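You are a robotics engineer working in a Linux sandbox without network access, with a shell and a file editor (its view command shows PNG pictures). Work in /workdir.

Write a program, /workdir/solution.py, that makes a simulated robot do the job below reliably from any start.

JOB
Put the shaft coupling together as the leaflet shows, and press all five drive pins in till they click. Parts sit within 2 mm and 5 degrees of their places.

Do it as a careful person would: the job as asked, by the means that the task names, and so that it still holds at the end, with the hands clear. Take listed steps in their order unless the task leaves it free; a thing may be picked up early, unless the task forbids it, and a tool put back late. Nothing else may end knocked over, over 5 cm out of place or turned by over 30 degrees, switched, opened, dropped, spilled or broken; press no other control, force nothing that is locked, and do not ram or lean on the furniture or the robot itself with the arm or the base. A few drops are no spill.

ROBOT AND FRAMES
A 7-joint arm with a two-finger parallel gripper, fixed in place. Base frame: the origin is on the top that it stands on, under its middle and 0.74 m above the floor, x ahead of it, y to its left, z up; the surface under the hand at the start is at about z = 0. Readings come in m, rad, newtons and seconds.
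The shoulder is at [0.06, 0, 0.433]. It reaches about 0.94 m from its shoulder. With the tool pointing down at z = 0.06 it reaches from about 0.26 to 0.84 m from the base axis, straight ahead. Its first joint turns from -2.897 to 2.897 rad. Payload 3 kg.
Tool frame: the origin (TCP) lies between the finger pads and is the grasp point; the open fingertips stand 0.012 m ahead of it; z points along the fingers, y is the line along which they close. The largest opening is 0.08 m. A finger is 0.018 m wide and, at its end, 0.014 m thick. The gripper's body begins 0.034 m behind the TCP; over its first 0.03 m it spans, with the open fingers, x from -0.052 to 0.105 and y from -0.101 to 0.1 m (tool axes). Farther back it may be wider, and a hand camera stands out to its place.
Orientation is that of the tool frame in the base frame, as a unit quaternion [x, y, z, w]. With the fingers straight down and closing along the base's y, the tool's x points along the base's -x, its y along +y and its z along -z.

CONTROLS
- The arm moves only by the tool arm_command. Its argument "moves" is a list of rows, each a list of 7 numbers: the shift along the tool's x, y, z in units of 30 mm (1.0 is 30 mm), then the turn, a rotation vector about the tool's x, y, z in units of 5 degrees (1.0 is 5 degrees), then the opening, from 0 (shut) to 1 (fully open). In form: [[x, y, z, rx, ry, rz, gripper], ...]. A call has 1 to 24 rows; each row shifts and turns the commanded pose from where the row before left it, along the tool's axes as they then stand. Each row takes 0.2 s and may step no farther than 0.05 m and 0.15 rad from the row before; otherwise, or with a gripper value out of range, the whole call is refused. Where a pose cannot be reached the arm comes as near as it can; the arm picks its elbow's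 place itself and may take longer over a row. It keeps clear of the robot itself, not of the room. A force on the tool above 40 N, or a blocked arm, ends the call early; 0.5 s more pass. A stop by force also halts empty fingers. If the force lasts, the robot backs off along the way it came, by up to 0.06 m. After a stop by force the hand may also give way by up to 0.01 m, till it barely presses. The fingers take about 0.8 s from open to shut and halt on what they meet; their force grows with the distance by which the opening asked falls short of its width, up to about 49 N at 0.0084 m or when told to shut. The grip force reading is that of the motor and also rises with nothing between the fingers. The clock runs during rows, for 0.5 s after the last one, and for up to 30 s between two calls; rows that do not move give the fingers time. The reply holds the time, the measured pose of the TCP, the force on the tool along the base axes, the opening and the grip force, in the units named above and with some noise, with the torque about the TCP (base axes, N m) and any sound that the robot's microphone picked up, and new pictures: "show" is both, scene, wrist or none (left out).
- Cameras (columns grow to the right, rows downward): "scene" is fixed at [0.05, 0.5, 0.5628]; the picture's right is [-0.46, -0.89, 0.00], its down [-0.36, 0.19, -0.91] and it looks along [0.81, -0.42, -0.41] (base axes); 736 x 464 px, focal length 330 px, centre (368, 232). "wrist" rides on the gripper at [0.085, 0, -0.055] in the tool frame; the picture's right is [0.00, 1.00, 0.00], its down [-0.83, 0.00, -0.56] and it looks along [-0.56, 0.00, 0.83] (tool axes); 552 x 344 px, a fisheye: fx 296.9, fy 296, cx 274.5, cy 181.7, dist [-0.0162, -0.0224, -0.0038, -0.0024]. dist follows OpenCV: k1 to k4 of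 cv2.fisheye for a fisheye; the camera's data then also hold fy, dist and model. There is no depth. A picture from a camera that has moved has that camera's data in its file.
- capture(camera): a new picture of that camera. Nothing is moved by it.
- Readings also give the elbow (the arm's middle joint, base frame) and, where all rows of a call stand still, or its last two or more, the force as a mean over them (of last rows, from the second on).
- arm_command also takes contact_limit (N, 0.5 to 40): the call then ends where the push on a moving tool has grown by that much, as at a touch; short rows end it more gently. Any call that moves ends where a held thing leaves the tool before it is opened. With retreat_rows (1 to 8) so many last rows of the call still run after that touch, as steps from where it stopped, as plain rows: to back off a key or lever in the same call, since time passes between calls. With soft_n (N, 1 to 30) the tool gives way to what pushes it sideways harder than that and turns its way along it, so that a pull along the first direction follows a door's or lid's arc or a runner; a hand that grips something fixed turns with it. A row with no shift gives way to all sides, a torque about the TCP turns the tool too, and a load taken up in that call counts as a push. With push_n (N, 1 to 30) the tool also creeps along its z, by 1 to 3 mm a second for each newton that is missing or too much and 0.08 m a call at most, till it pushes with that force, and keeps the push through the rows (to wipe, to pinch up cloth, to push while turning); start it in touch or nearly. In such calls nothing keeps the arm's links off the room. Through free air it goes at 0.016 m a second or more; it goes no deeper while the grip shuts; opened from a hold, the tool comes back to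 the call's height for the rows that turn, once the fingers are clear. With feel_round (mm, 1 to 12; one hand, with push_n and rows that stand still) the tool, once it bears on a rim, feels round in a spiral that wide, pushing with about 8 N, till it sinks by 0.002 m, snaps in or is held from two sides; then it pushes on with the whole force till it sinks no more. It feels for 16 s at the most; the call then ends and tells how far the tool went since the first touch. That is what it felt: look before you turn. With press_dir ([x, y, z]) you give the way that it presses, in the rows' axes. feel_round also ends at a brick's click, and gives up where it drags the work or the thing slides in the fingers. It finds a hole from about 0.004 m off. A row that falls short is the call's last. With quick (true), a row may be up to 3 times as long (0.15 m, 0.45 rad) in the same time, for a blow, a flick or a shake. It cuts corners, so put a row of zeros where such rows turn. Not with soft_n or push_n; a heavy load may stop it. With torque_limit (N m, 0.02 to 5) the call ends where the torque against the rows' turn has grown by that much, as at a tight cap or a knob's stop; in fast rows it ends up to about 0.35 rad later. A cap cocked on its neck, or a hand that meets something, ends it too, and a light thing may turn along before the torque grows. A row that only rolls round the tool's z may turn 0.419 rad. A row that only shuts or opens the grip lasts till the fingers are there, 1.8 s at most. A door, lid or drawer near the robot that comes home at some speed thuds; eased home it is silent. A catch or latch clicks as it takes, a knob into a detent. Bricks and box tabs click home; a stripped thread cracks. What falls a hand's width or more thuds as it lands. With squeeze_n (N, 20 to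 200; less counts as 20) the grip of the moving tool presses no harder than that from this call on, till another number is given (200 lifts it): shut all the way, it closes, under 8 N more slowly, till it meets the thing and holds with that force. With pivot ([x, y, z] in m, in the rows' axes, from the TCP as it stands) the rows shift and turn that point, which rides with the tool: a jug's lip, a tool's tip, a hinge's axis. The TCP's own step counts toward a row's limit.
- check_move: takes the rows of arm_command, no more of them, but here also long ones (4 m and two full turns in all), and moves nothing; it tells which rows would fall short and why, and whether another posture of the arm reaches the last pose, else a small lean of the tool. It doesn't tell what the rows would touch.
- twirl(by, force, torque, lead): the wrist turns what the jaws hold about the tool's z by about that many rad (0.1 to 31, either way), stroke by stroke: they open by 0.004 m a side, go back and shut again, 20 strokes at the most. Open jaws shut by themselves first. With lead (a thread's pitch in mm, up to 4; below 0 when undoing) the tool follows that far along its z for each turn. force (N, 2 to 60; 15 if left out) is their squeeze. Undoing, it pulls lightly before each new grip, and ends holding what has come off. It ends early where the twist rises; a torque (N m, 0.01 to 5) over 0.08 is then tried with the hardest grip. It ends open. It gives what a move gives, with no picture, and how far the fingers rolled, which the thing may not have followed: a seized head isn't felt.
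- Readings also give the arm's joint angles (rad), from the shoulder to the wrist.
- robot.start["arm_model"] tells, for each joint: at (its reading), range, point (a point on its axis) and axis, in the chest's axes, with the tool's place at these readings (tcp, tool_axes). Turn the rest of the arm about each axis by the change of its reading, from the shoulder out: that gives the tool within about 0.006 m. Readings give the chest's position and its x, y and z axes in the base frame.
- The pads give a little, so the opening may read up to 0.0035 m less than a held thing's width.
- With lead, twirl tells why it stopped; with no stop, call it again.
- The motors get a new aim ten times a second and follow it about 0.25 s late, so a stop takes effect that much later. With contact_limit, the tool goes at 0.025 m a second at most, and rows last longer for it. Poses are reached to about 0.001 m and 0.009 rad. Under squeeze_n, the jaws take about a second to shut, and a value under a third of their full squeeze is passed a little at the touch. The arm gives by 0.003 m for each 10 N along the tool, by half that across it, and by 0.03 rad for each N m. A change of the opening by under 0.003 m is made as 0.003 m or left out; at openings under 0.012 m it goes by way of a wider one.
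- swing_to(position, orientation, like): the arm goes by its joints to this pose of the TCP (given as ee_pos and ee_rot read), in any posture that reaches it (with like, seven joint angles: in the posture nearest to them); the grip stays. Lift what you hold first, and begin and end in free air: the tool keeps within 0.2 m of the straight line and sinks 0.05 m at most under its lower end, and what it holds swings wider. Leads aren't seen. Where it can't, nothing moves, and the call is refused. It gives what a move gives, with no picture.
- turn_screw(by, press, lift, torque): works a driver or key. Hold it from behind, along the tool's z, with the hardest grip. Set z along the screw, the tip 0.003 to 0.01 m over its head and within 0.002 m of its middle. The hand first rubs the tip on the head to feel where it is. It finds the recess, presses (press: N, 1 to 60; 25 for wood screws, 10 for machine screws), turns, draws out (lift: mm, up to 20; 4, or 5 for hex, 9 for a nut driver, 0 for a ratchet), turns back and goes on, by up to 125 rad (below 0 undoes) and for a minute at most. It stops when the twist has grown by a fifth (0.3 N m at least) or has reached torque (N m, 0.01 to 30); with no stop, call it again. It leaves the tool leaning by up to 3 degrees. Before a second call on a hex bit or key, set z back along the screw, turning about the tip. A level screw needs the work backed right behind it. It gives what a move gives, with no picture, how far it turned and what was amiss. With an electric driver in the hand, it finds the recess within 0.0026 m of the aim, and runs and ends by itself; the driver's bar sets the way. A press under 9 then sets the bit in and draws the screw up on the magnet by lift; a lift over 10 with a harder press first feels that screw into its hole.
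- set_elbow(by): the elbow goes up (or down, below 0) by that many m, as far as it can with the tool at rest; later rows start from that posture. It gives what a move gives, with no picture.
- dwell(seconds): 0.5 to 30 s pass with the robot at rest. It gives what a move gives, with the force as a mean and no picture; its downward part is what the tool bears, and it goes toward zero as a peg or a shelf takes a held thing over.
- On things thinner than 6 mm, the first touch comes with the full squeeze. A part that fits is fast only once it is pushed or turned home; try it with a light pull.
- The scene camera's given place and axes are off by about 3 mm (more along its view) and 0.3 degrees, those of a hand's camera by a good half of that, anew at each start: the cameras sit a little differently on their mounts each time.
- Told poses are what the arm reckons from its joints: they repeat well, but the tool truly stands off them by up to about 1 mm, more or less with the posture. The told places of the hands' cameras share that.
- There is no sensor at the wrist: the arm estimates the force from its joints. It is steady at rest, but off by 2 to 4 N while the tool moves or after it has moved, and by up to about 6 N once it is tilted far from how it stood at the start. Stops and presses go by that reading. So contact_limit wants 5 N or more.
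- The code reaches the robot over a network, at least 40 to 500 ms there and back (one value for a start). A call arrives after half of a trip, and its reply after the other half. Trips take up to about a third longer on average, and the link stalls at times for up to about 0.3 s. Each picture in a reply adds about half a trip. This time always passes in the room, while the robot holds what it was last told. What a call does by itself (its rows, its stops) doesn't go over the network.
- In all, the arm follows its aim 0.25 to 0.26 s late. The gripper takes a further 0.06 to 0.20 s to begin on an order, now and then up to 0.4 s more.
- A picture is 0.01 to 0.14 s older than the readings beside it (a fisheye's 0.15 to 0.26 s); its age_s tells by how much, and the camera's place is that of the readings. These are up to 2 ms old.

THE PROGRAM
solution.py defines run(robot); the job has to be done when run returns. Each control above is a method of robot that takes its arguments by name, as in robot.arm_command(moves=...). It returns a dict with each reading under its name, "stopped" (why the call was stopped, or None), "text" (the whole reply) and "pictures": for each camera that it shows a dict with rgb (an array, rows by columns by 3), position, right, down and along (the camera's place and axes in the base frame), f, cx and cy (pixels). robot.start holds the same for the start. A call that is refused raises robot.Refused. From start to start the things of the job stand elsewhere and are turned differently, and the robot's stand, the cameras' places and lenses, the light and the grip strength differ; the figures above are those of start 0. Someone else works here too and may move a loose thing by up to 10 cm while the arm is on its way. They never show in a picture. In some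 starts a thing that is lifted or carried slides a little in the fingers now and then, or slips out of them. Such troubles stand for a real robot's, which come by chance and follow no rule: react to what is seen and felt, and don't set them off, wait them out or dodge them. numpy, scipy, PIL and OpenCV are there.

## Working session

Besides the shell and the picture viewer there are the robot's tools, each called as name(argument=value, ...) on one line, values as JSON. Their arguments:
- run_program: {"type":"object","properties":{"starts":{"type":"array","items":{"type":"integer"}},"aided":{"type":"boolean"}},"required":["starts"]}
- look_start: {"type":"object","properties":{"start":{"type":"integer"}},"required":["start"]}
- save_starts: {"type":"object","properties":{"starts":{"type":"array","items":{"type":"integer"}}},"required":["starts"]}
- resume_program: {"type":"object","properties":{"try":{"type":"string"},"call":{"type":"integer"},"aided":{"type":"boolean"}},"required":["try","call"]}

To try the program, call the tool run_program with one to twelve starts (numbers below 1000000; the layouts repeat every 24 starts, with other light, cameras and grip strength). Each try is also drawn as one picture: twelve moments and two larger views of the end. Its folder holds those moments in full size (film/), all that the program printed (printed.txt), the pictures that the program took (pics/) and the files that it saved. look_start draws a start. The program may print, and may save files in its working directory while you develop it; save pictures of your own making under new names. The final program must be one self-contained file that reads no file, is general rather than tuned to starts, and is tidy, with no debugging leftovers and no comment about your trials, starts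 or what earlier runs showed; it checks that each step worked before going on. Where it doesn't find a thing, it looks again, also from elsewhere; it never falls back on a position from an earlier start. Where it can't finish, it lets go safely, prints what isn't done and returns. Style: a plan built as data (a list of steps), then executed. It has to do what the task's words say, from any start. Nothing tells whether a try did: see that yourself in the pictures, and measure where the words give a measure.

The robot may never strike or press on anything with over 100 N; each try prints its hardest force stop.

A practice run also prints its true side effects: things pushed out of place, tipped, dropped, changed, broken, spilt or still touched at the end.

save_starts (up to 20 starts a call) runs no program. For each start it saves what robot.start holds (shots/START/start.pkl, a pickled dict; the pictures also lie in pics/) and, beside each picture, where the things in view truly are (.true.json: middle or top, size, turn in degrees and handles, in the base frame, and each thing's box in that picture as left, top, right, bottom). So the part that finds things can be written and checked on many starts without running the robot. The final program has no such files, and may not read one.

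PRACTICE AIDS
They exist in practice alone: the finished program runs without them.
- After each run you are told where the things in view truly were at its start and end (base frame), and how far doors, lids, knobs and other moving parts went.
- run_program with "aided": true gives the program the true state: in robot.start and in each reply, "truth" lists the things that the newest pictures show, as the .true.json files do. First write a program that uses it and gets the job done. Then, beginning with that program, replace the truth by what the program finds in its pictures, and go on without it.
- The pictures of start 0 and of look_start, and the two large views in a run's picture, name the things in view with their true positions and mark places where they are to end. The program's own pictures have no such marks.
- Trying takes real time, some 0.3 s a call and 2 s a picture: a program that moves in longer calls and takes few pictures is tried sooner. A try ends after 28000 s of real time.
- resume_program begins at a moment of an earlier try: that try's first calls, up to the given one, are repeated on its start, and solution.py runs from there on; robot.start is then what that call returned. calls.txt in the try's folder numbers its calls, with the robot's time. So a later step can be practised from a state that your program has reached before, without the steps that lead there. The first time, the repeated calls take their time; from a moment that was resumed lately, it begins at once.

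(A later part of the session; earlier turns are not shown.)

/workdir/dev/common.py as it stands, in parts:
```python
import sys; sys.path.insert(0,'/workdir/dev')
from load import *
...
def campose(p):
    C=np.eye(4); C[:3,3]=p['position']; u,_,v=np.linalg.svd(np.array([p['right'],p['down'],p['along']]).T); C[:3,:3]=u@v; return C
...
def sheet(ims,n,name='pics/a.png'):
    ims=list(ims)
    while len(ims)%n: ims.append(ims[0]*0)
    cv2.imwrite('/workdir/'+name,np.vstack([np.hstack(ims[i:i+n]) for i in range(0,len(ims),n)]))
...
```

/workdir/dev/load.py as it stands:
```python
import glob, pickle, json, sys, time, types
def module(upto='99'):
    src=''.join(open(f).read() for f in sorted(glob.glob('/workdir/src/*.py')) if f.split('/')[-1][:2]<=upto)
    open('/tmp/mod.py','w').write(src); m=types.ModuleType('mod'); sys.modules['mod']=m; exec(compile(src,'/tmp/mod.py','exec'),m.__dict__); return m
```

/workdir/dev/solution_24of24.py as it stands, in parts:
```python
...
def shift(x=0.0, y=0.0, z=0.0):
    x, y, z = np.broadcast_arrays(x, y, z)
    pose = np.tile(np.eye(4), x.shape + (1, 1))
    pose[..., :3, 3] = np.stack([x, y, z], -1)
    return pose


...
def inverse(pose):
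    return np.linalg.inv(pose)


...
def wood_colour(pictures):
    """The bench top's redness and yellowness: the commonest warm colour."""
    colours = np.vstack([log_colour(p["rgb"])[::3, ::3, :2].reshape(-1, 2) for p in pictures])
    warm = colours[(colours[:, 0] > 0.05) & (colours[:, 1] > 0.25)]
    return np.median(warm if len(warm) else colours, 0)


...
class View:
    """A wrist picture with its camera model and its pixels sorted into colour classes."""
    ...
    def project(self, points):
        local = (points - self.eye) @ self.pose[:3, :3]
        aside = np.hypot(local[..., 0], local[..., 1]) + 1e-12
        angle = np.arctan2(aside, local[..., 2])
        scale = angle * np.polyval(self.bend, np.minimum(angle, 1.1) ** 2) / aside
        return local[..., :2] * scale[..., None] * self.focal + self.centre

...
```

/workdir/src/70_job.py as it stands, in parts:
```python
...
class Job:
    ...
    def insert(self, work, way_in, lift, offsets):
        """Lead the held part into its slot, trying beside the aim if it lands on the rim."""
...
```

View /workdir/pics/a.png

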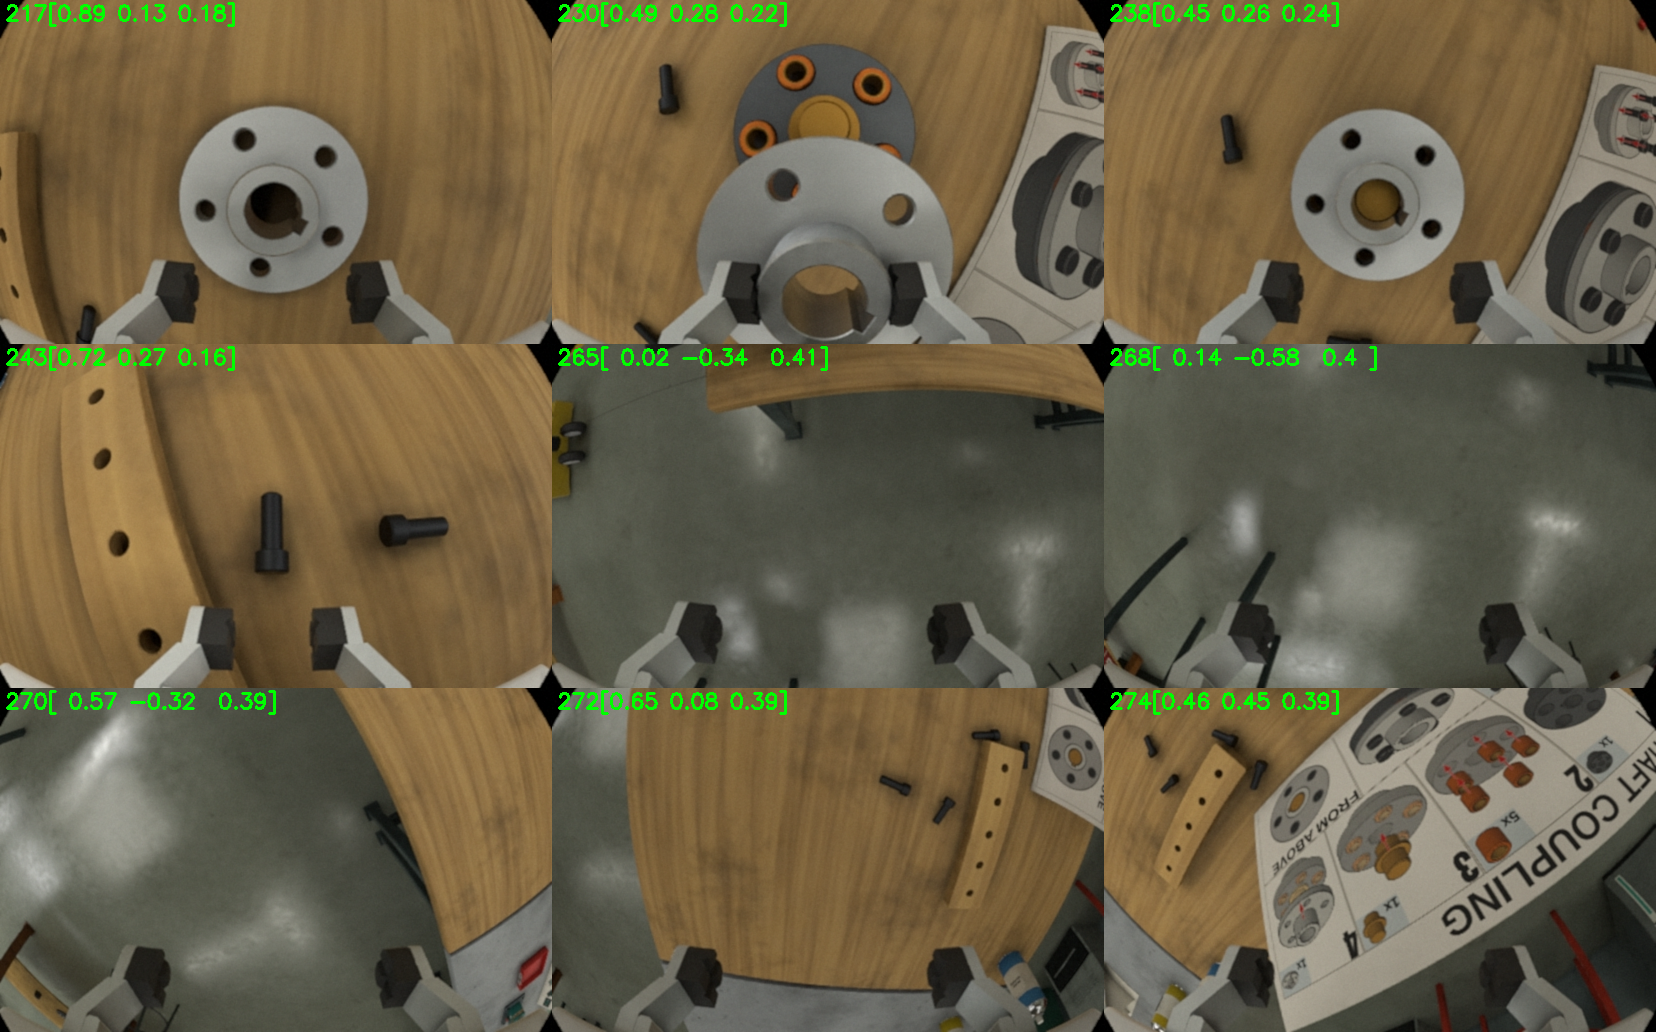

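run_program(starts=[108,109,110,111,112,113,114,115,116,117,118,119])

```text
start 108: the program ran to its end; ended at 1020 s after 550 calls; force stops 0; side effects: none; picture: runs/030_start108/film.png
truly, at the start (base frame, m): steel coupling half middle [0.278, 0.483, 0.023], turned 12.0 degrees; centring plug middle [0.152, 0.491, 0.02], turned -176.0 degrees; alloy coupling half middle [0.192, 0.232, 0.019], turned -87.0 degrees; buffer bush middle [0.343, 0.696, 0.01], turned -62.0 degrees; buffer bush middle [0.449, 0.495, 0.01], turned 64.0 degrees; buffer bush middle [0.214, 0.743, 0.01], turned -86.0 degrees; buffer bush middle [0.438, 0.546, 0.01], turned 29.0 degrees; buffer bush middle [0.414, 0.412, 0.01], turned -37.0 degrees; drive pin middle [0.505, 0.401, 0.008], turned 17.0 degrees; drive pin middle [0.222, 0.318, 0.008], turned -164.0 degrees; drive pin middle [0.5, 0.11, 0.008], turned 167.0 degrees; drive pin middle [0.472, 0.166, 0.008], turned -4.0 degrees; drive pin middle [0.379, 0.121, 0.008], turned 135.0 degrees
truly, at the end (base frame, m): steel coupling half middle [0.278, 0.482, 0.023], turned 11.0 degrees; centring plug middle [0.279, 0.482, 0.048], turned 178.0 degrees; alloy coupling half middle [0.278, 0.483, 0.069], turned 11.0 degrees; drive pin middle [0.298, 0.448, 0.052], turned -19.0 degrees; drive pin middle [0.242, 0.499, 0.052], turned 71.0 degrees; drive pin middle [0.251, 0.453, 0.052], turned -137.0 degrees; drive pin middle [0.318, 0.49, 0.052], turned 42.0 degrees; drive pin middle [0.283, 0.522, 0.052], turned 29.0 degrees; pin block middle [0.414, 0.216, 0.013], turned -83.0 degrees; shaft coupling leaflet middle [0.634, 0.432, 0.133], turned -91.0 degrees
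set pin 3 into its hole: the arm was stopped: the held thing left the tool; the commanded pose is now the measured one
set pin 5 into its hole: the arm was stopped: the held thing left the tool; the commanded pose is now the measured one
The coupling is assembled and all five pins have clicked.

start 109: the program ran to its end; ended at 845 s after 505 calls; force stops 1, the hardest at 40 N; side effects: none; picture: runs/030_start109/film.png
truly, at the start (base frame, m): steel coupling half middle [0.154, 0.718, 0.023], turned 86.0 degrees; centring plug middle [0.214, 0.574, 0.02], turned 143.0 degrees; alloy coupling half middle [0.218, 0.235, 0.019], turned 58.0 degrees; buffer bush middle [0.153, 0.561, 0.01], turned -2.0 degrees; buffer bush middle [0.303, 0.629, 0.01], turned 17.0 degrees; buffer bush middle [0.247, 0.802, 0.01], turned 90.0 degrees; buffer bush middle [0.269, 0.503, 0.01], turned -104.0 degrees; buffer bush middle [0.368, 0.42, 0.01], turned 96.0 degrees; drive pin middle [0.13, 0.488, 0.008], turned 40.0 degrees; drive pin middle [0.358, 0.048, 0.008], turned 14.0 degrees; drive pin middle [0.435, 0.116, 0.008], turned 163.0 degrees; drive pin middle [0.478, 0.184, 0.008], turned -14.0 degrees; drive pin middle [0.333, 0.35, 0.008], turned 38.0 degrees
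truly, at the end (base frame, m): steel coupling half middle [0.153, 0.718, 0.023], turned 85.0 degrees; centring plug middle [0.153, 0.719, 0.048], turned 159.0 degrees; alloy coupling half middle [0.153, 0.718, 0.069], turned 85.0 degrees; drive pin middle [0.157, 0.758, 0.052], turned -105.0 degrees; drive pin middle [0.117, 0.734, 0.052], turned 176.0 degrees; drive pin middle [0.174, 0.684, 0.052], turned -34.0 degrees; drive pin middle [0.127, 0.688, 0.052], turned -150.0 degrees; drive pin middle [0.192, 0.727, 0.052], turned 6.0 degrees
The coupling is assembled and all five pins have clicked.

start 110: the program ran to its end; ended at 764 s after 449 calls; force stops 1, the hardest at 40 N; side effects: none; picture: runs/030_start110/film.png
truly, at the start (base frame, m): steel coupling half middle [0.39, 0.175, 0.023], turned -17.0 degrees; centring plug middle [0.597, 0.041, 0.02], turned 139.0 degrees; alloy coupling half middle [0.311, -0.125, 0.019], turned -47.0 degrees; buffer bush middle [0.738, 0.273, 0.01], turned -54.0 degrees; buffer bush middle [0.524, 0.01, 0.01], turned 157.0 degrees; buffer bush middle [0.719, 0.131, 0.01], turned 68.0 degrees; buffer bush middle [0.834, 0.319, 0.01], turned 90.0 degrees; buffer bush middle [0.557, 0.252, 0.01], turned -116.0 degrees; drive pin middle [0.565, 0.12, 0.008], turned -45.0 degrees; drive pin middle [0.69, -0.007, 0.008], turned -26.0 degrees; drive pin middle [0.45, -0.043, 0.008], turned -61.0 degrees; drive pin middle [0.431, -0.3, 0.008], turned -78.0 degrees; drive pin middle [0.29, -0.002, 0.008], turned -153.0 degrees; pin block middle [0.417, -0.191, 0.013], turned -135.0 degrees; shaft coupling leaflet middle [0.711, -0.168, 0.133], turned -136.0 degrees
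truly, at the end (base frame, m): steel coupling half middle [0.39, 0.176, 0.023], turned -17.0 degrees; centring plug middle [0.39, 0.176, 0.048], turned 161.0 degrees; alloy coupling half middle [0.39, 0.176, 0.069], turned -16.0 degrees; drive pin middle [0.391, 0.136, 0.052], turned -67.0 degrees; drive pin middle [0.413, 0.209, 0.052], turned 23.0 degrees; drive pin middle [0.352, 0.162, 0.052], turned 24.0 degrees; drive pin middle [0.428, 0.164, 0.052], turned 5.0 degrees; drive pin middle [0.366, 0.207, 0.052], turned 117.0 degrees; pin block middle [0.417, -0.191, 0.013], turned -135.0 degrees
The coupling is assembled and all five pins have clicked.

start 111: the program ran to its end; ended at 877 s after 513 calls; force stops 0; side effects: none; picture: runs/030_start111/film.png
truly, at the start (base frame, m): steel coupling half middle [0.238, 0.268, 0.023], turned 34.0 degrees; centring plug middle [0.434, 0.321, 0.02], turned -85.0 degrees; alloy coupling half middle [0.305, 0.071, 0.019], turned -102.0 degrees; buffer bush middle [0.295, 0.673, 0.01], turned 136.0 degrees; buffer bush middle [0.33, 0.507, 0.01], turned 5.0 degrees; buffer bush middle [0.341, 0.442, 0.01], turned 153.0 degrees; buffer bush middle [0.5, 0.62, 0.01], turned 26.0 degrees; buffer bush middle [0.413, 0.395, 0.01], turned -1.0 degrees; drive pin middle [0.46, 0.247, 0.008], turned -84.0 degrees; drive pin middle [0.485, 0.143, 0.008], turned -167.0 degrees; drive pin middle [0.393, 0.261, 0.008], turned 131.0 degrees; drive pin middle [0.53, -0.072, 0.008], turned -78.0 degrees; drive pin middle [0.394, -0.132, 0.008], turned -26.0 degrees; shaft coupling leaflet middle [0.628, 0.343, 0.133], turned -89.0 degrees; pin block middle [0.43, 0.06, 0.013], turned -90.0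 degrees
truly, at the end (base frame, m): steel coupling half middle [0.238, 0.268, 0.023], turned 35.0 degrees; centring plug middle [0.238, 0.268, 0.048], turned -61.0 degrees; alloy coupling half middle [0.238, 0.268, 0.069], turned 35.0 degrees; drive pin middle [0.224, 0.23, 0.052], turned 87.0 degrees; drive pin middle [0.27, 0.291, 0.052], turned 17.0 degrees; drive pin middle [0.226, 0.306, 0.052], turned 72.0 degrees; drive pin middle [0.269, 0.244, 0.052], turned -26.0 degrees; drive pin middle [0.198, 0.269, 0.052], turned 46.0 degrees; pin block middle [0.43, 0.06, 0.013], turned -90.0 degrees; shaft coupling leaflet middle [0.628, 0.343, 0.133], turned -89.0 degrees
The coupling is assembled and all five pins have clicked.

start 112: the program ran to its end; ended at 1637 s after 777 calls; force stops 0; side effects: none; picture: runs/030_start112/film.png
truly, at the start (base frame, m): steel coupling half middle [0.434, 0.06, 0.023], turned -49.0 degrees; centring plug middle [0.646, 0.05, 0.02], turned 140.0 degrees; alloy coupling half middle [0.266, -0.112, 0.019], turned 138.0 degrees; buffer bush middle [0.458, -0.072, 0.01], turned 45.0 degrees; buffer bush middle [0.791, 0.156, 0.01], turned 60.0 degrees; buffer bush middle [0.554, 0.093, 0.01], turned -151.0 degrees; buffer bush middle [0.574, 0.329, 0.01], turned -134.0 degrees; buffer bush middle [0.692, 0.267, 0.01], turned 67.0 degrees; drive pin middle [0.516, -0.176, 0.008], turned -7.0 degrees; drive pin middle [0.506, 0.139, 0.008], turned 124.0 degrees; drive pin middle [0.373, -0.072, 0.008], turned -6.0 degrees; drive pin middle [0.535, -0.111, 0.008], turned -92.0 degrees; drive pin middle [0.332, 0.019, 0.008], turned 0.0 degrees; shaft coupling leaflet middle [0.677, -0.212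, 0.133], turned -136.0 degrees; pin block middle [0.383, -0.241, 0.013], turned -138.0 degrees
truly, at the end (base frame, m): steel coupling half middle [0.434, 0.06, 0.023], turned -49.0 degrees; centring plug middle [0.434, 0.06, 0.048], turned 120.0 degrees; alloy coupling half middle [0.434, 0.06, 0.069], turned -49.0 degrees; drive pin middle [0.43, 0.1, 0.052], turned 59.0 degrees; drive pin middle [0.413, 0.026, 0.052], turned -118.0 degrees; drive pin middle [0.395, 0.069, 0.052], turned -4.0 degrees; drive pin middle [0.46, 0.03, 0.052], turned -51.0 degrees; shaft coupling leaflet middle [0.677, -0.212, 0.133], turned -136.0 degrees; pin block middle [0.383, -0.241, 0.013], turned -138.0 degrees
set pin 2 into its hole: the arm was stopped: stopped in row 2: the held thing left the tool; the commanded pose is now the measured one
set pin 3 into its hole: the arm was stopped: the held thing left the tool; the commanded pose is now the measured one
set pin 5 into its hole: no pin in sight
set pin 5 into its hole: the pin isn't where it was
set pin 5 into its hole: no pin in sight
set pin 5 into its hole: no pin in sight
set pin 5 into its hole: the pin isn't where it was
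set pin 5 into its hole: no pin in sight
set pin 5 into its hole: no pin in sight
set pin 5 into its hole: the pin isn't where it was
set pin 5 into its hole: no pin in sight
Not done: set pin 5 into its hole; press pin 5 till it clicks; move clear

start 113: the program ran to its end; ended at 1124 s after 629 calls; force stops 0; side effects: none; picture: runs/030_start113/film.png
truly, at the start (base frame, m): steel coupling half middle [0.399, 0.384, 0.023], turned 9.0 degrees; centring plug middle [0.167, 0.331, 0.02], turned 13.0 degrees; alloy coupling half middle [0.246, 0.131, 0.019], turned 99.0 degrees; buffer bush middle [0.303, 0.643, 0.01], turned -86.0 degrees; buffer bush middle [0.403, 0.725, 0.01], turned 109.0 degrees; buffer bush middle [0.2, 0.488, 0.01], turned 124.0 degrees; buffer bush middle [0.446, 0.536, 0.01], turned -82.0 degrees; buffer bush middle [0.266, 0.366, 0.01], turned 24.0 degrees; drive pin middle [0.337, 0.01, 0.008], turned -92.0 degrees; drive pin middle [0.39, -0.017, 0.008], turned -92.0 degrees; drive pin middle [0.507, 0.004, 0.008], turned -64.0 degrees; drive pin middle [0.315, 0.25, 0.008], turned -166.0 degrees; drive pin middle [0.497, 0.134, 0.008], turned -37.0 degrees; pin block middle [0.43, 0.16, 0.013], turned -90.0 degrees; shaft coupling leaflet middle [0.614, 0.506, 0.133], turned -86.0 degrees
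truly, at the end (base frame, m): steel coupling half middle [0.399, 0.384, 0.023], turned 8.0 degrees; centring plug middle [0.399, 0.384, 0.048], turned -2.0 degrees; alloy coupling half middle [0.399, 0.385, 0.069], turned 8.0 degrees; drive pin middle [0.417, 0.349, 0.052], turned 147.0 degrees; drive pin middle [0.406, 0.424, 0.052], turned 33.0 degrees; drive pin middle [0.439, 0.39, 0.052], turned 49.0 degrees; drive pin middle [0.364, 0.403, 0.052], turned 117.0 degrees; drive pin middle [0.37, 0.357, 0.052], turned -113.0 degrees; shaft coupling leaflet middle [0.614, 0.506, 0.133], turned -86.0 degrees; pin block middle [0.43, 0.16, 0.013], turned -90.0 degrees
set pin 3 into its hole: the arm was stopped: the held thing left the tool; the commanded pose is now the measured one
set pin 3 into its hole: the arm was stopped: the held thing left the tool; the commanded pose is now the measured one
The coupling is assembled and all five pins have clicked.

start 114: the program ran to its end; ended at 854 s after 470 calls; force stops 2, the hardest at 40 N; side effects: none; picture: runs/030_start114/film.png
truly, at the start (base frame, m): steel coupling half middle [0.226, 0.292, 0.023], turned 138.0 degrees; centring plug middle [0.346, 0.44, 0.02], turned -89.0 degrees; alloy coupling half middle [0.3, -0.064, 0.019], turned 21.0 degrees; buffer bush middle [0.287, 0.457, 0.01], turned 31.0 degrees; buffer bush middle [0.26, 0.589, 0.01], turned 23.0 degrees; buffer bush middle [0.41, 0.619, 0.01], turned 37.0 degrees; buffer bush middle [0.261, 0.661, 0.01], turned -81.0 degrees; buffer bush middle [0.377, 0.72, 0.01], turned 168.0 degrees; drive pin middle [0.459, 0.441, 0.008], turned -120.0 degrees; drive pin middle [0.372, 0.205, 0.008], turned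 -5.0 degrees; drive pin middle [0.303, 0.07, 0.008], turned 140.0 degrees; drive pin middle [0.473, 0.276, 0.008], turned 5.0 degrees; drive pin middle [0.457, -0.053, 0.008], turned -19.0 degrees; pin block middle [0.446, 0.13, 0.013], turned -87.0 degrees; shaft coupling leaflet middle [0.613, 0.317, 0.133], turned -89.0 degrees
truly, at the end (base frame, m): steel coupling half middle [0.226, 0.292, 0.023], turned 138.0 degrees; centring plug middle [0.226, 0.292, 0.048], turned -101.0 degrees; alloy coupling half middle [0.226, 0.292, 0.069], turned 138.0 degrees; drive pin middle [0.196, 0.319, 0.052], turned 136.0 degrees; drive pin middle [0.266, 0.288, 0.052], turned 10.0 degrees; drive pin middle [0.191, 0.272, 0.053], turned 52.0 degrees; drive pin middle [0.242, 0.329, 0.052], turned 71.0 degrees; drive pin middle [0.234, 0.253, 0.052], turned 60.0 degrees; pin block middle [0.446, 0.13, 0.013], turned -87.0 degrees; shaft coupling leaflet middle [0.613, 0.317, 0.133], turned -89.0 degrees
The coupling is assembled and all five pins have clicked.

start 115: the program ran to its end; ended at 1098 s after 549 calls; force stops 0; side effects: none; picture: runs/030_start115/film.png
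truly, at the start (base frame, m): steel coupling half middle [0.725, 0.28, 0.023], turned 47.0 degrees; centring plug middle [0.406, 0.105, 0.02], turned -139.0 degrees; alloy coupling half middle [0.291, -0.133, 0.019], turned -25.0 degrees; buffer bush middle [0.602, 0.258, 0.01], turned 95.0 degrees; buffer bush middle [0.626, 0.456, 0.01], turned -9.0 degrees; buffer bush middle [0.669, 0.186, 0.01], turned 172.0 degrees; buffer bush middle [0.582, 0.048, 0.01], turned 98.0 degrees; buffer bush middle [0.846, 0.249, 0.01], turned 16.0 degrees; drive pin middle [0.814, 0.147, 0.008], turned 136.0 degrees; drive pin middle [0.619, -0.011, 0.008], turned -98.0 degrees; drive pin middle [0.552, -0.133, 0.008], turned -152.0 degrees; drive pin middle [0.631, 0.114, 0.008], turned 4.0 degrees; drive pin middle [0.465, 0.012, 0.008], turned 123.0 degrees; pin block middle [0.488, -0.12, 0.013], turned -135.0 degrees
truly, at the end (base frame, m): steel coupling half middle [0.724, 0.28, 0.023], turned 47.0 degrees; centring plug middle [0.724, 0.281, 0.048], turned -82.0 degrees; alloy coupling half middle [0.724, 0.281, 0.069], turned 47.0 degrees; drive pin middle [0.752, 0.31, 0.052], turned -112.0 degrees; drive pin middle [0.761, 0.264, 0.052], turned -73.0 degrees; drive pin middle [0.72, 0.241, 0.052], turned -72.0 degrees; drive pin middle [0.705, 0.315, 0.052], turned 146.0 degrees; drive pin middle [0.685, 0.273, 0.052], turned 164.0 degrees; shaft coupling leaflet middle [0.802, -0.079, 0.133], turned -134.0 degrees
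set pin 2 into its hole: the arm was stopped: stopped in row 1: the held thing left the tool; the commanded pose is now the measured one
set pin 3 into its hole: the arm was stopped: the held thing left the tool; the commanded pose is now the measured one
The coupling is assembled and all five pins have clicked.

start 116: the program ran to its end; ended at 914 s after 491 calls; force stops 0; side effects: none; picture: runs/030_start116/film.png
truly, at the start (base frame, m): steel coupling half middle [0.276, 0.472, 0.023], turned 83.0 degrees; centring plug middle [0.26, 0.261, 0.02], turned -163.0 degrees; alloy coupling half middle [0.211, 0.086, 0.019], turned 170.0 degrees; buffer bush middle [0.28, 0.346, 0.01], turned 59.0 degrees; buffer bush middle [0.328, 0.761, 0.01], turned 87.0 degrees; buffer bush middle [0.266, 0.725, 0.01], turned 56.0 degrees; buffer bush middle [0.461, 0.677, 0.01], turned -87.0 degrees; buffer bush middle [0.352, 0.615, 0.01], turned 126.0 degrees; drive pin middle [0.455, 0.467, 0.008], turned 65.0 degrees; drive pin middle [0.464, 0.422, 0.008], turned -31.0 degrees; drive pin middle [0.464, 0.389, 0.008], turned 58.0 degrees; drive pin middle [0.319, 0.187, 0.008], turned -96.0 degrees; drive pin middle [0.414, 0.41, 0.008], turned 179.0 degrees; rust guard aerosol can middle [0.67, -0.1, 0.095], turned -110.0 degrees; pin block middle [0.43, 0.21, 0.013], turned -90.0 degrees
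truly, at the end (base frame, m): steel coupling half middle [0.275, 0.471, 0.023], turned 83.0 degrees; centring plug middle [0.275, 0.471, 0.048], turned -160.0 degrees; alloy coupling half middle [0.275, 0.471, 0.069], turned 83.0 degrees; drive pin middle [0.248, 0.442, 0.052], turned -125.0 degrees; drive pin middle [0.315, 0.479, 0.052], turned 35.0 degrees; drive pin middle [0.28, 0.511, 0.052], turned 62.0 degrees; drive pin middle [0.239, 0.488, 0.052], turned 121.0 degrees; drive pin middle [0.295, 0.436, 0.052], turned -34.0 degrees; shaft coupling leaflet middle [0.619, 0.417, 0.133], turned -89.0 degrees; pin block middle [0.43, 0.21, 0.013], turned -90.0 degrees
put bush 1 into a pocket: the bush isn't between the fingers
The coupling is assembled and all five pins have clicked.

start 117: the program ran to its end; ended at 675 s after 411 calls; force stops 0; side effects: none; picture: runs/030_start117/film.png
truly, at the start (base frame, m): steel coupling half middle [0.595, 0.093, 0.023], turned -55.0 degrees; centring plug middle [0.442, 0.092, 0.02], turned 46.0 degrees; alloy coupling half middle [0.283, -0.078, 0.019], turned -153.0 degrees; buffer bush middle [0.584, 0.322, 0.01], turned -173.0 degrees; buffer bush middle [0.647, 0.179, 0.01], turned 64.0 degrees; buffer bush middle [0.747, 0.118, 0.01], turned 101.0 degrees; buffer bush middle [0.685, 0.289, 0.01], turned 149.0 degrees; buffer bush middle [0.593, 0.233, 0.01], turned -74.0 degrees; drive pin middle [0.709, 0.048, 0.008], turned -131.0 degrees; drive pin middle [0.554, -0.194, 0.008], turned 102.0 degrees; drive pin middle [0.556, -0.144, 0.008], turned 37.0 degrees; drive pin middle [0.466, 0.178, 0.008], turned -77.0 degrees; drive pin middle [0.351, 0.048, 0.008], turned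 78.0 degrees; pin block middle [0.487, -0.146, 0.013], turned -129.0 degrees; shaft coupling leaflet middle [0.854, 0.011, 0.133], turned -137.0 degrees
truly, at the end (base frame, m): steel coupling half middle [0.595, 0.093, 0.023], turned -54.0 degrees; centring plug middle [0.595, 0.093, 0.048], turned 23.0 degrees; alloy coupling half middle [0.595, 0.093, 0.069], turned -54.0 degrees; drive pin middle [0.595, 0.133, 0.052], turned 105.0 degrees; drive pin middle [0.618, 0.061, 0.052], turned -71.0 degrees; drive pin middle [0.633, 0.105, 0.052], turned -8.0 degrees; drive pin middle [0.557, 0.106, 0.052], turned 120.0 degrees; drive pin middle [0.571, 0.061, 0.052], turned -114.0 degrees; shaft coupling leaflet middle [0.854, 0.011, 0.133], turned -137.0 degrees; pin block middle [0.487, -0.146, 0.013], turned -129.0 degrees
The coupling is assembled and all five pins have clicked.

start 118: the program ran to its end; ended at 879 s after 481 calls; force stops 0; side effects: none; picture: runs/030_start118/film.png
truly, at the start (base frame, m): steel coupling half middle [0.527, 0.043, 0.023], turned 41.0 degrees; centring plug middle [0.636, 0.086, 0.02], turned 77.0 degrees; alloy coupling half middle [0.239, 0.049, 0.019], turned -76.0 degrees; buffer bush middle [0.56, -0.055, 0.01], turned -147.0 degrees; buffer bush middle [0.832, -0.002, 0.01], turned 83.0 degrees; buffer bush middle [0.669, 0.322, 0.01], turned 113.0 degrees; buffer bush middle [0.568, 0.156, 0.01], turned -85.0 degrees; buffer bush middle [0.777, 0.058, 0.01], turned -106.0 degrees; drive pin middle [0.411, 0.071, 0.008], turned -101.0 degrees; drive pin middle [0.389, -0.153, 0.008], turned -14.0 degrees; drive pin middle [0.436, -0.01, 0.008], turned -83.0 degrees; drive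 pin middle [0.254, -0.317, 0.008], turned -162.0 degrees; drive pin middle [0.243, -0.24, 0.008], turned -106.0 degrees; pin block middle [0.417, -0.191, 0.013], turned -135.0 degrees; shaft coupling leaflet middle [0.654, -0.199, 0.133], turned -138.0 degrees; rust guard aerosol can middle [0.368, -0.58, 0.095], turned -155.0 degrees
truly, at the end (base frame, m): steel coupling half middle [0.527, 0.043, 0.023], turned 41.0 degrees; centring plug middle [0.527, 0.043, 0.048], turned 69.0 degrees; alloy coupling half middle [0.527, 0.043, 0.069], turned 41.0 degrees; drive pin middle [0.561, 0.023, 0.052], turned -5.0 degrees; drive pin middle [0.557, 0.069, 0.052], turned 7.0 degrees; drive pin middle [0.518, 0.004, 0.052], turned -78.0 degrees; drive pin middle [0.487, 0.04, 0.052], turned -161.0 degrees; drive pin middle [0.511, 0.08, 0.052], turned 110.0 degrees; shaft coupling leaflet middle [0.654, -0.199, 0.133], turned -138.0 degrees; pin block middle [0.417, -0.191, 0.013], turned -135.0 degrees
The coupling is assembled and all five pins have clicked.

start 119: the program ran to its end; ended at 871 s after 514 calls; force stops 0; side effects: none; picture: runs/030_start119/film.png
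truly, at the start (base frame, m): steel coupling half middle [0.17, 0.333, 0.023], turned -150.0 degrees; centring plug middle [0.226, 0.555, 0.02], turned 109.0 degrees; alloy coupling half middle [0.223, 0.122, 0.019], turned 68.0 degrees; buffer bush middle [0.143, 0.563, 0.01], turned 66.0 degrees; buffer bush middle [0.318, 0.695, 0.01], turned 136.0 degrees; buffer bush middle [0.358, 0.517, 0.01], turned -128.0 degrees; buffer bush middle [0.189, 0.654, 0.01], turned 106.0 degrees; buffer bush middle [0.298, 0.362, 0.01], turned -116.0 degrees; drive pin middle [0.326, 0.081, 0.008], turned 90.0 degrees; drive pin middle [0.285, 0.479, 0.008], turned 110.0 degrees; drive pin middle [0.404, 0.358, 0.008], turned 68.0 degrees; drive pin middle [0.462, 0.106, 0.008], turned 141.0 degrees; drive pin middle [0.435, 0.227, 0.008], turned 124.0 degrees; shaft coupling leaflet middle [0.582, 0.352, 0.133], turned -89.0 degrees; pin block middle [0.38, 0.16, 0.013], turned -90.0 degrees
truly, at the end (base frame, m): steel coupling half middle [0.17, 0.333, 0.023], turned -150.0 degrees; centring plug middle [0.17, 0.333, 0.048], turned 119.0 degrees; alloy coupling half middle [0.17, 0.333, 0.069], turned -150.0 degrees; drive pin middle [0.21, 0.329, 0.052], turned -2.0 degrees; drive pin middle [0.178, 0.294, 0.052], turned 85.0 degrees; drive pin middle [0.14, 0.36, 0.052], turned 132.0 degrees; drive pin middle [0.135, 0.313, 0.052], turned 82.0 degrees; drive pin middle [0.186, 0.369, 0.052], turned 65.0 degrees; pin block middle [0.38, 0.16, 0.013], turned -90.0 degrees; shaft coupling leaflet middle [0.582, 0.352, 0.133], turned -89.0 degrees
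The coupling is assembled and all five pins have clicked.
```

```bash
cd /workdir; cp solution.py dev/solution_030.py; python - <<'E'
import cv2,numpy as np,glob,json
fs=sorted(glob.glob('runs/030_start112/pics/*_wrist.png'))
P=[json.load(open(f[:-3]+'json'))['position'] for f in fs]
hi=[i for i,p in enumerate(P) if p[2]>0.35]
starts=[i for i in hi if i-1 not in hi]
print([(i,fs[i][-13:-10]) for i in starts])
i=starts[2]; ims=[]
for k in [i-1]+list(range(i,i+11)):
    im=cv2.imread(fs[k]); cv2.putText(im,fs[k][-13:-10]+str(np.round(P[k],2)),(5,20),0,.7,(0,255,0),2); ims.append(im)
cv2.imwrite('pics/a.png',np.vstack([np.hstack(ims[i:i+3]) for i in (0,3,6,9)]))
E
```

```text
[(1, '005'), (41, '292'), (56, '403'), (81, '573'), (91, '603'), (105, '638'), (120, '674'), (130, '704'), (144, '738'), (159, '775'), (169, '805')]
```

View /workdir/pics/a.png

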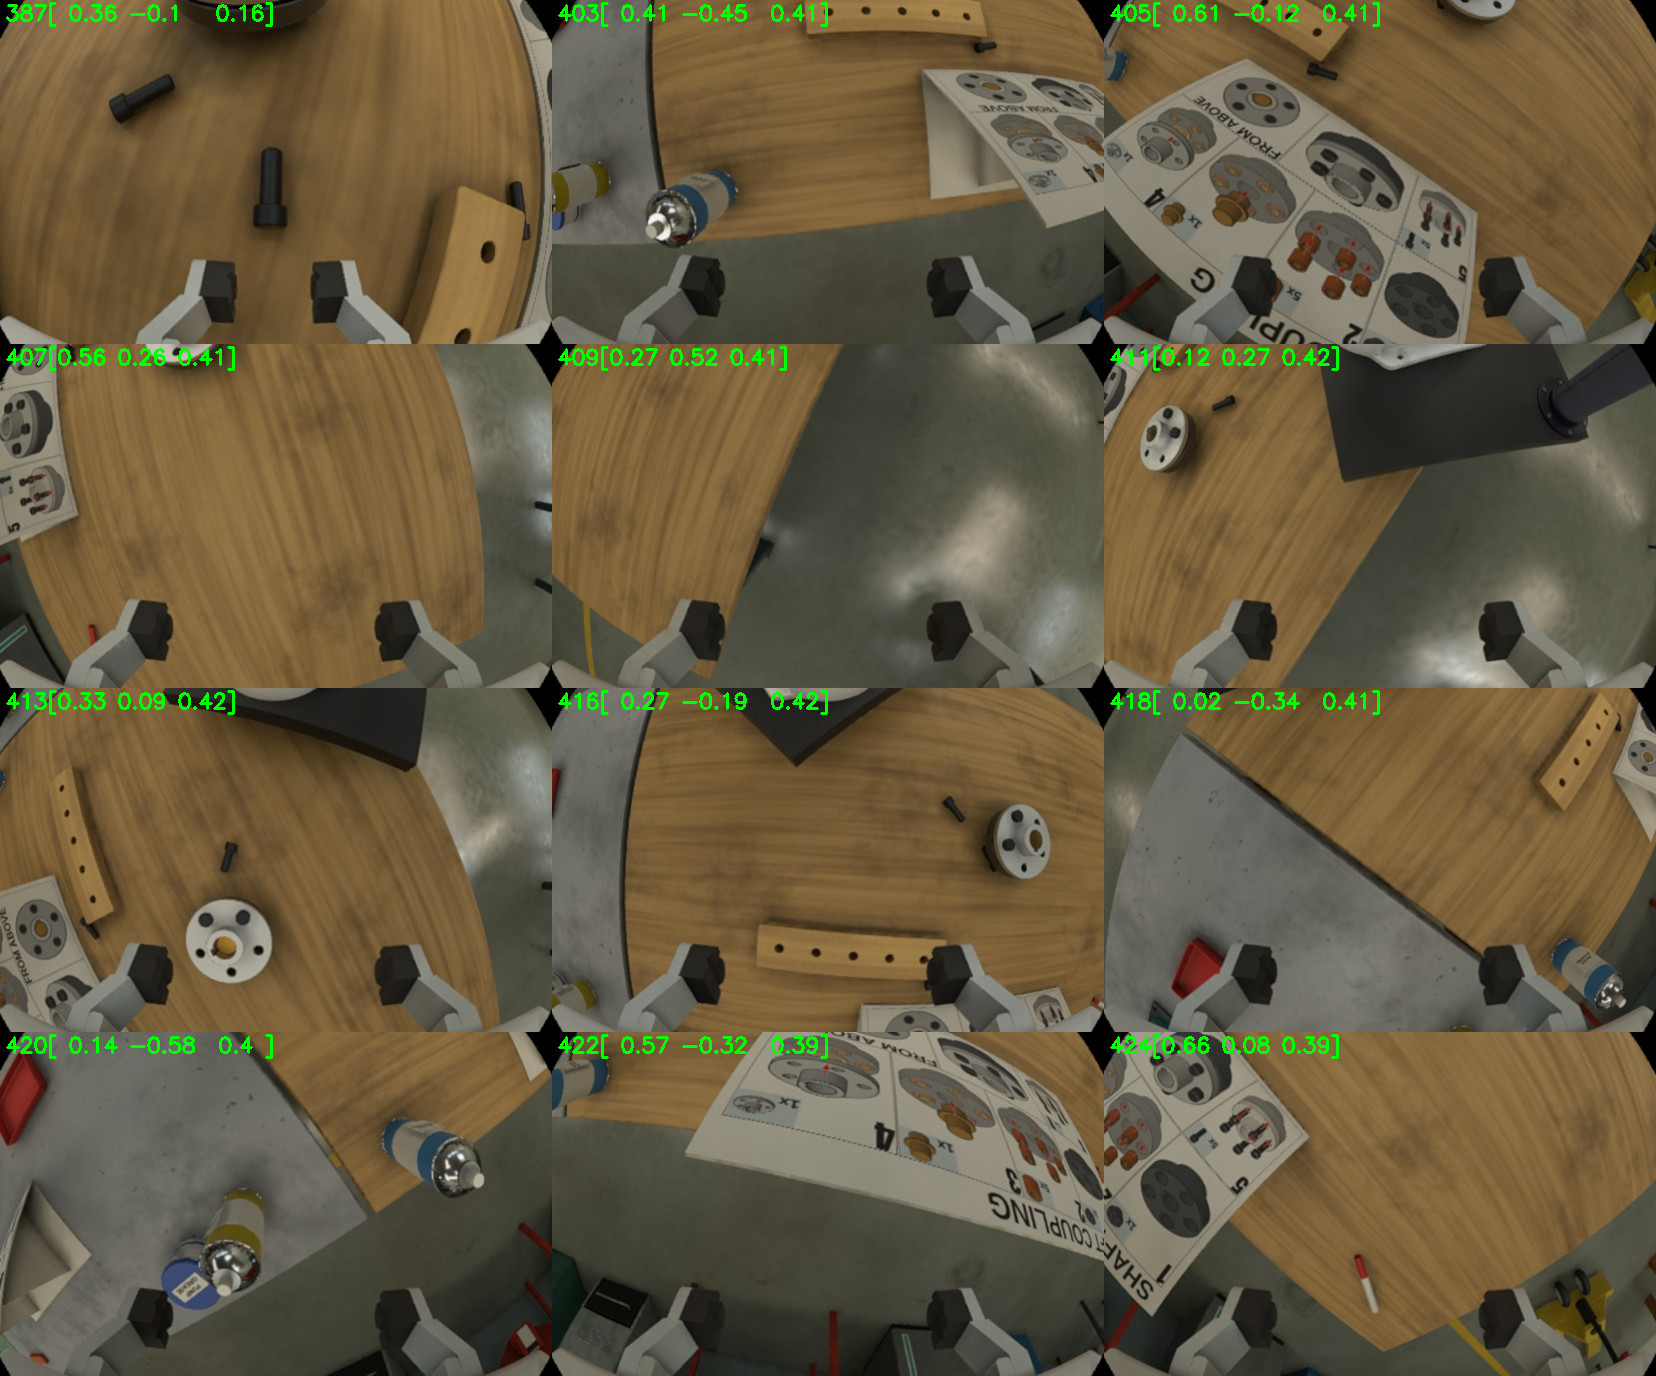

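```bash
cd /workdir && cat > /tmp/v112.py <<'E'
import sys; sys.path.insert(0,'/workdir/dev')
from common import *
import json
m=module('70'); globals().update(m.__dict__)
fs=sorted(glob.glob('/workdir/runs/030_start112/pics/*_wrist.png'))
def mk(f):
    p=json.load(open(f[:-3]+'json')); p['rgb']=cv2.imread(f)[...,::-1].copy(); return p
P=[mk(f) for f in fs]
wood=wood_colour(P[1:8]); M=shift(0.085,0,-0.055); M[:3,:3]=np.array([[0,1,0],[-.829,0,-.559],[-.559,0,.829]]).T
def view(k,o=0.08): return View(P[k],campose(P[k])@inverse(M),o,wood,np.zeros(6))
if __name__=='__main__':
    ims=[]
    for k in range(56,len(fs)):
        e=np.array(P[k]['position'])
        if e[2]>0.35 and e[1]>-0.05 or len(ims)>=24: continue
        v=view(k); c=v.project(np.array([[.44,.02,0.02]]))[0]
        if not(20<c[0]<530 and 10<c[1]<330) or (e[2]<.35 and e[1]>0.06): continue
        s=3 if e[2]>.3 else 1.5
        im=cv2.getRectSubPix(cv2.resize(v.rgb[...,::-1].copy(),None,fx=s,fy=s,interpolation=cv2.INTER_CUBIC),(260,260),tuple((c*s).tolist()))
        cv2.putText(im,f'{k} '+str(np.round(e,2)),(3,15),0,.5,(0,255,0),1); ims.append(im)
    sheet(ims,6)
E
export OMP_NUM_THREADS=1; python /tmp/v112.py
```

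```text
(no output)
```

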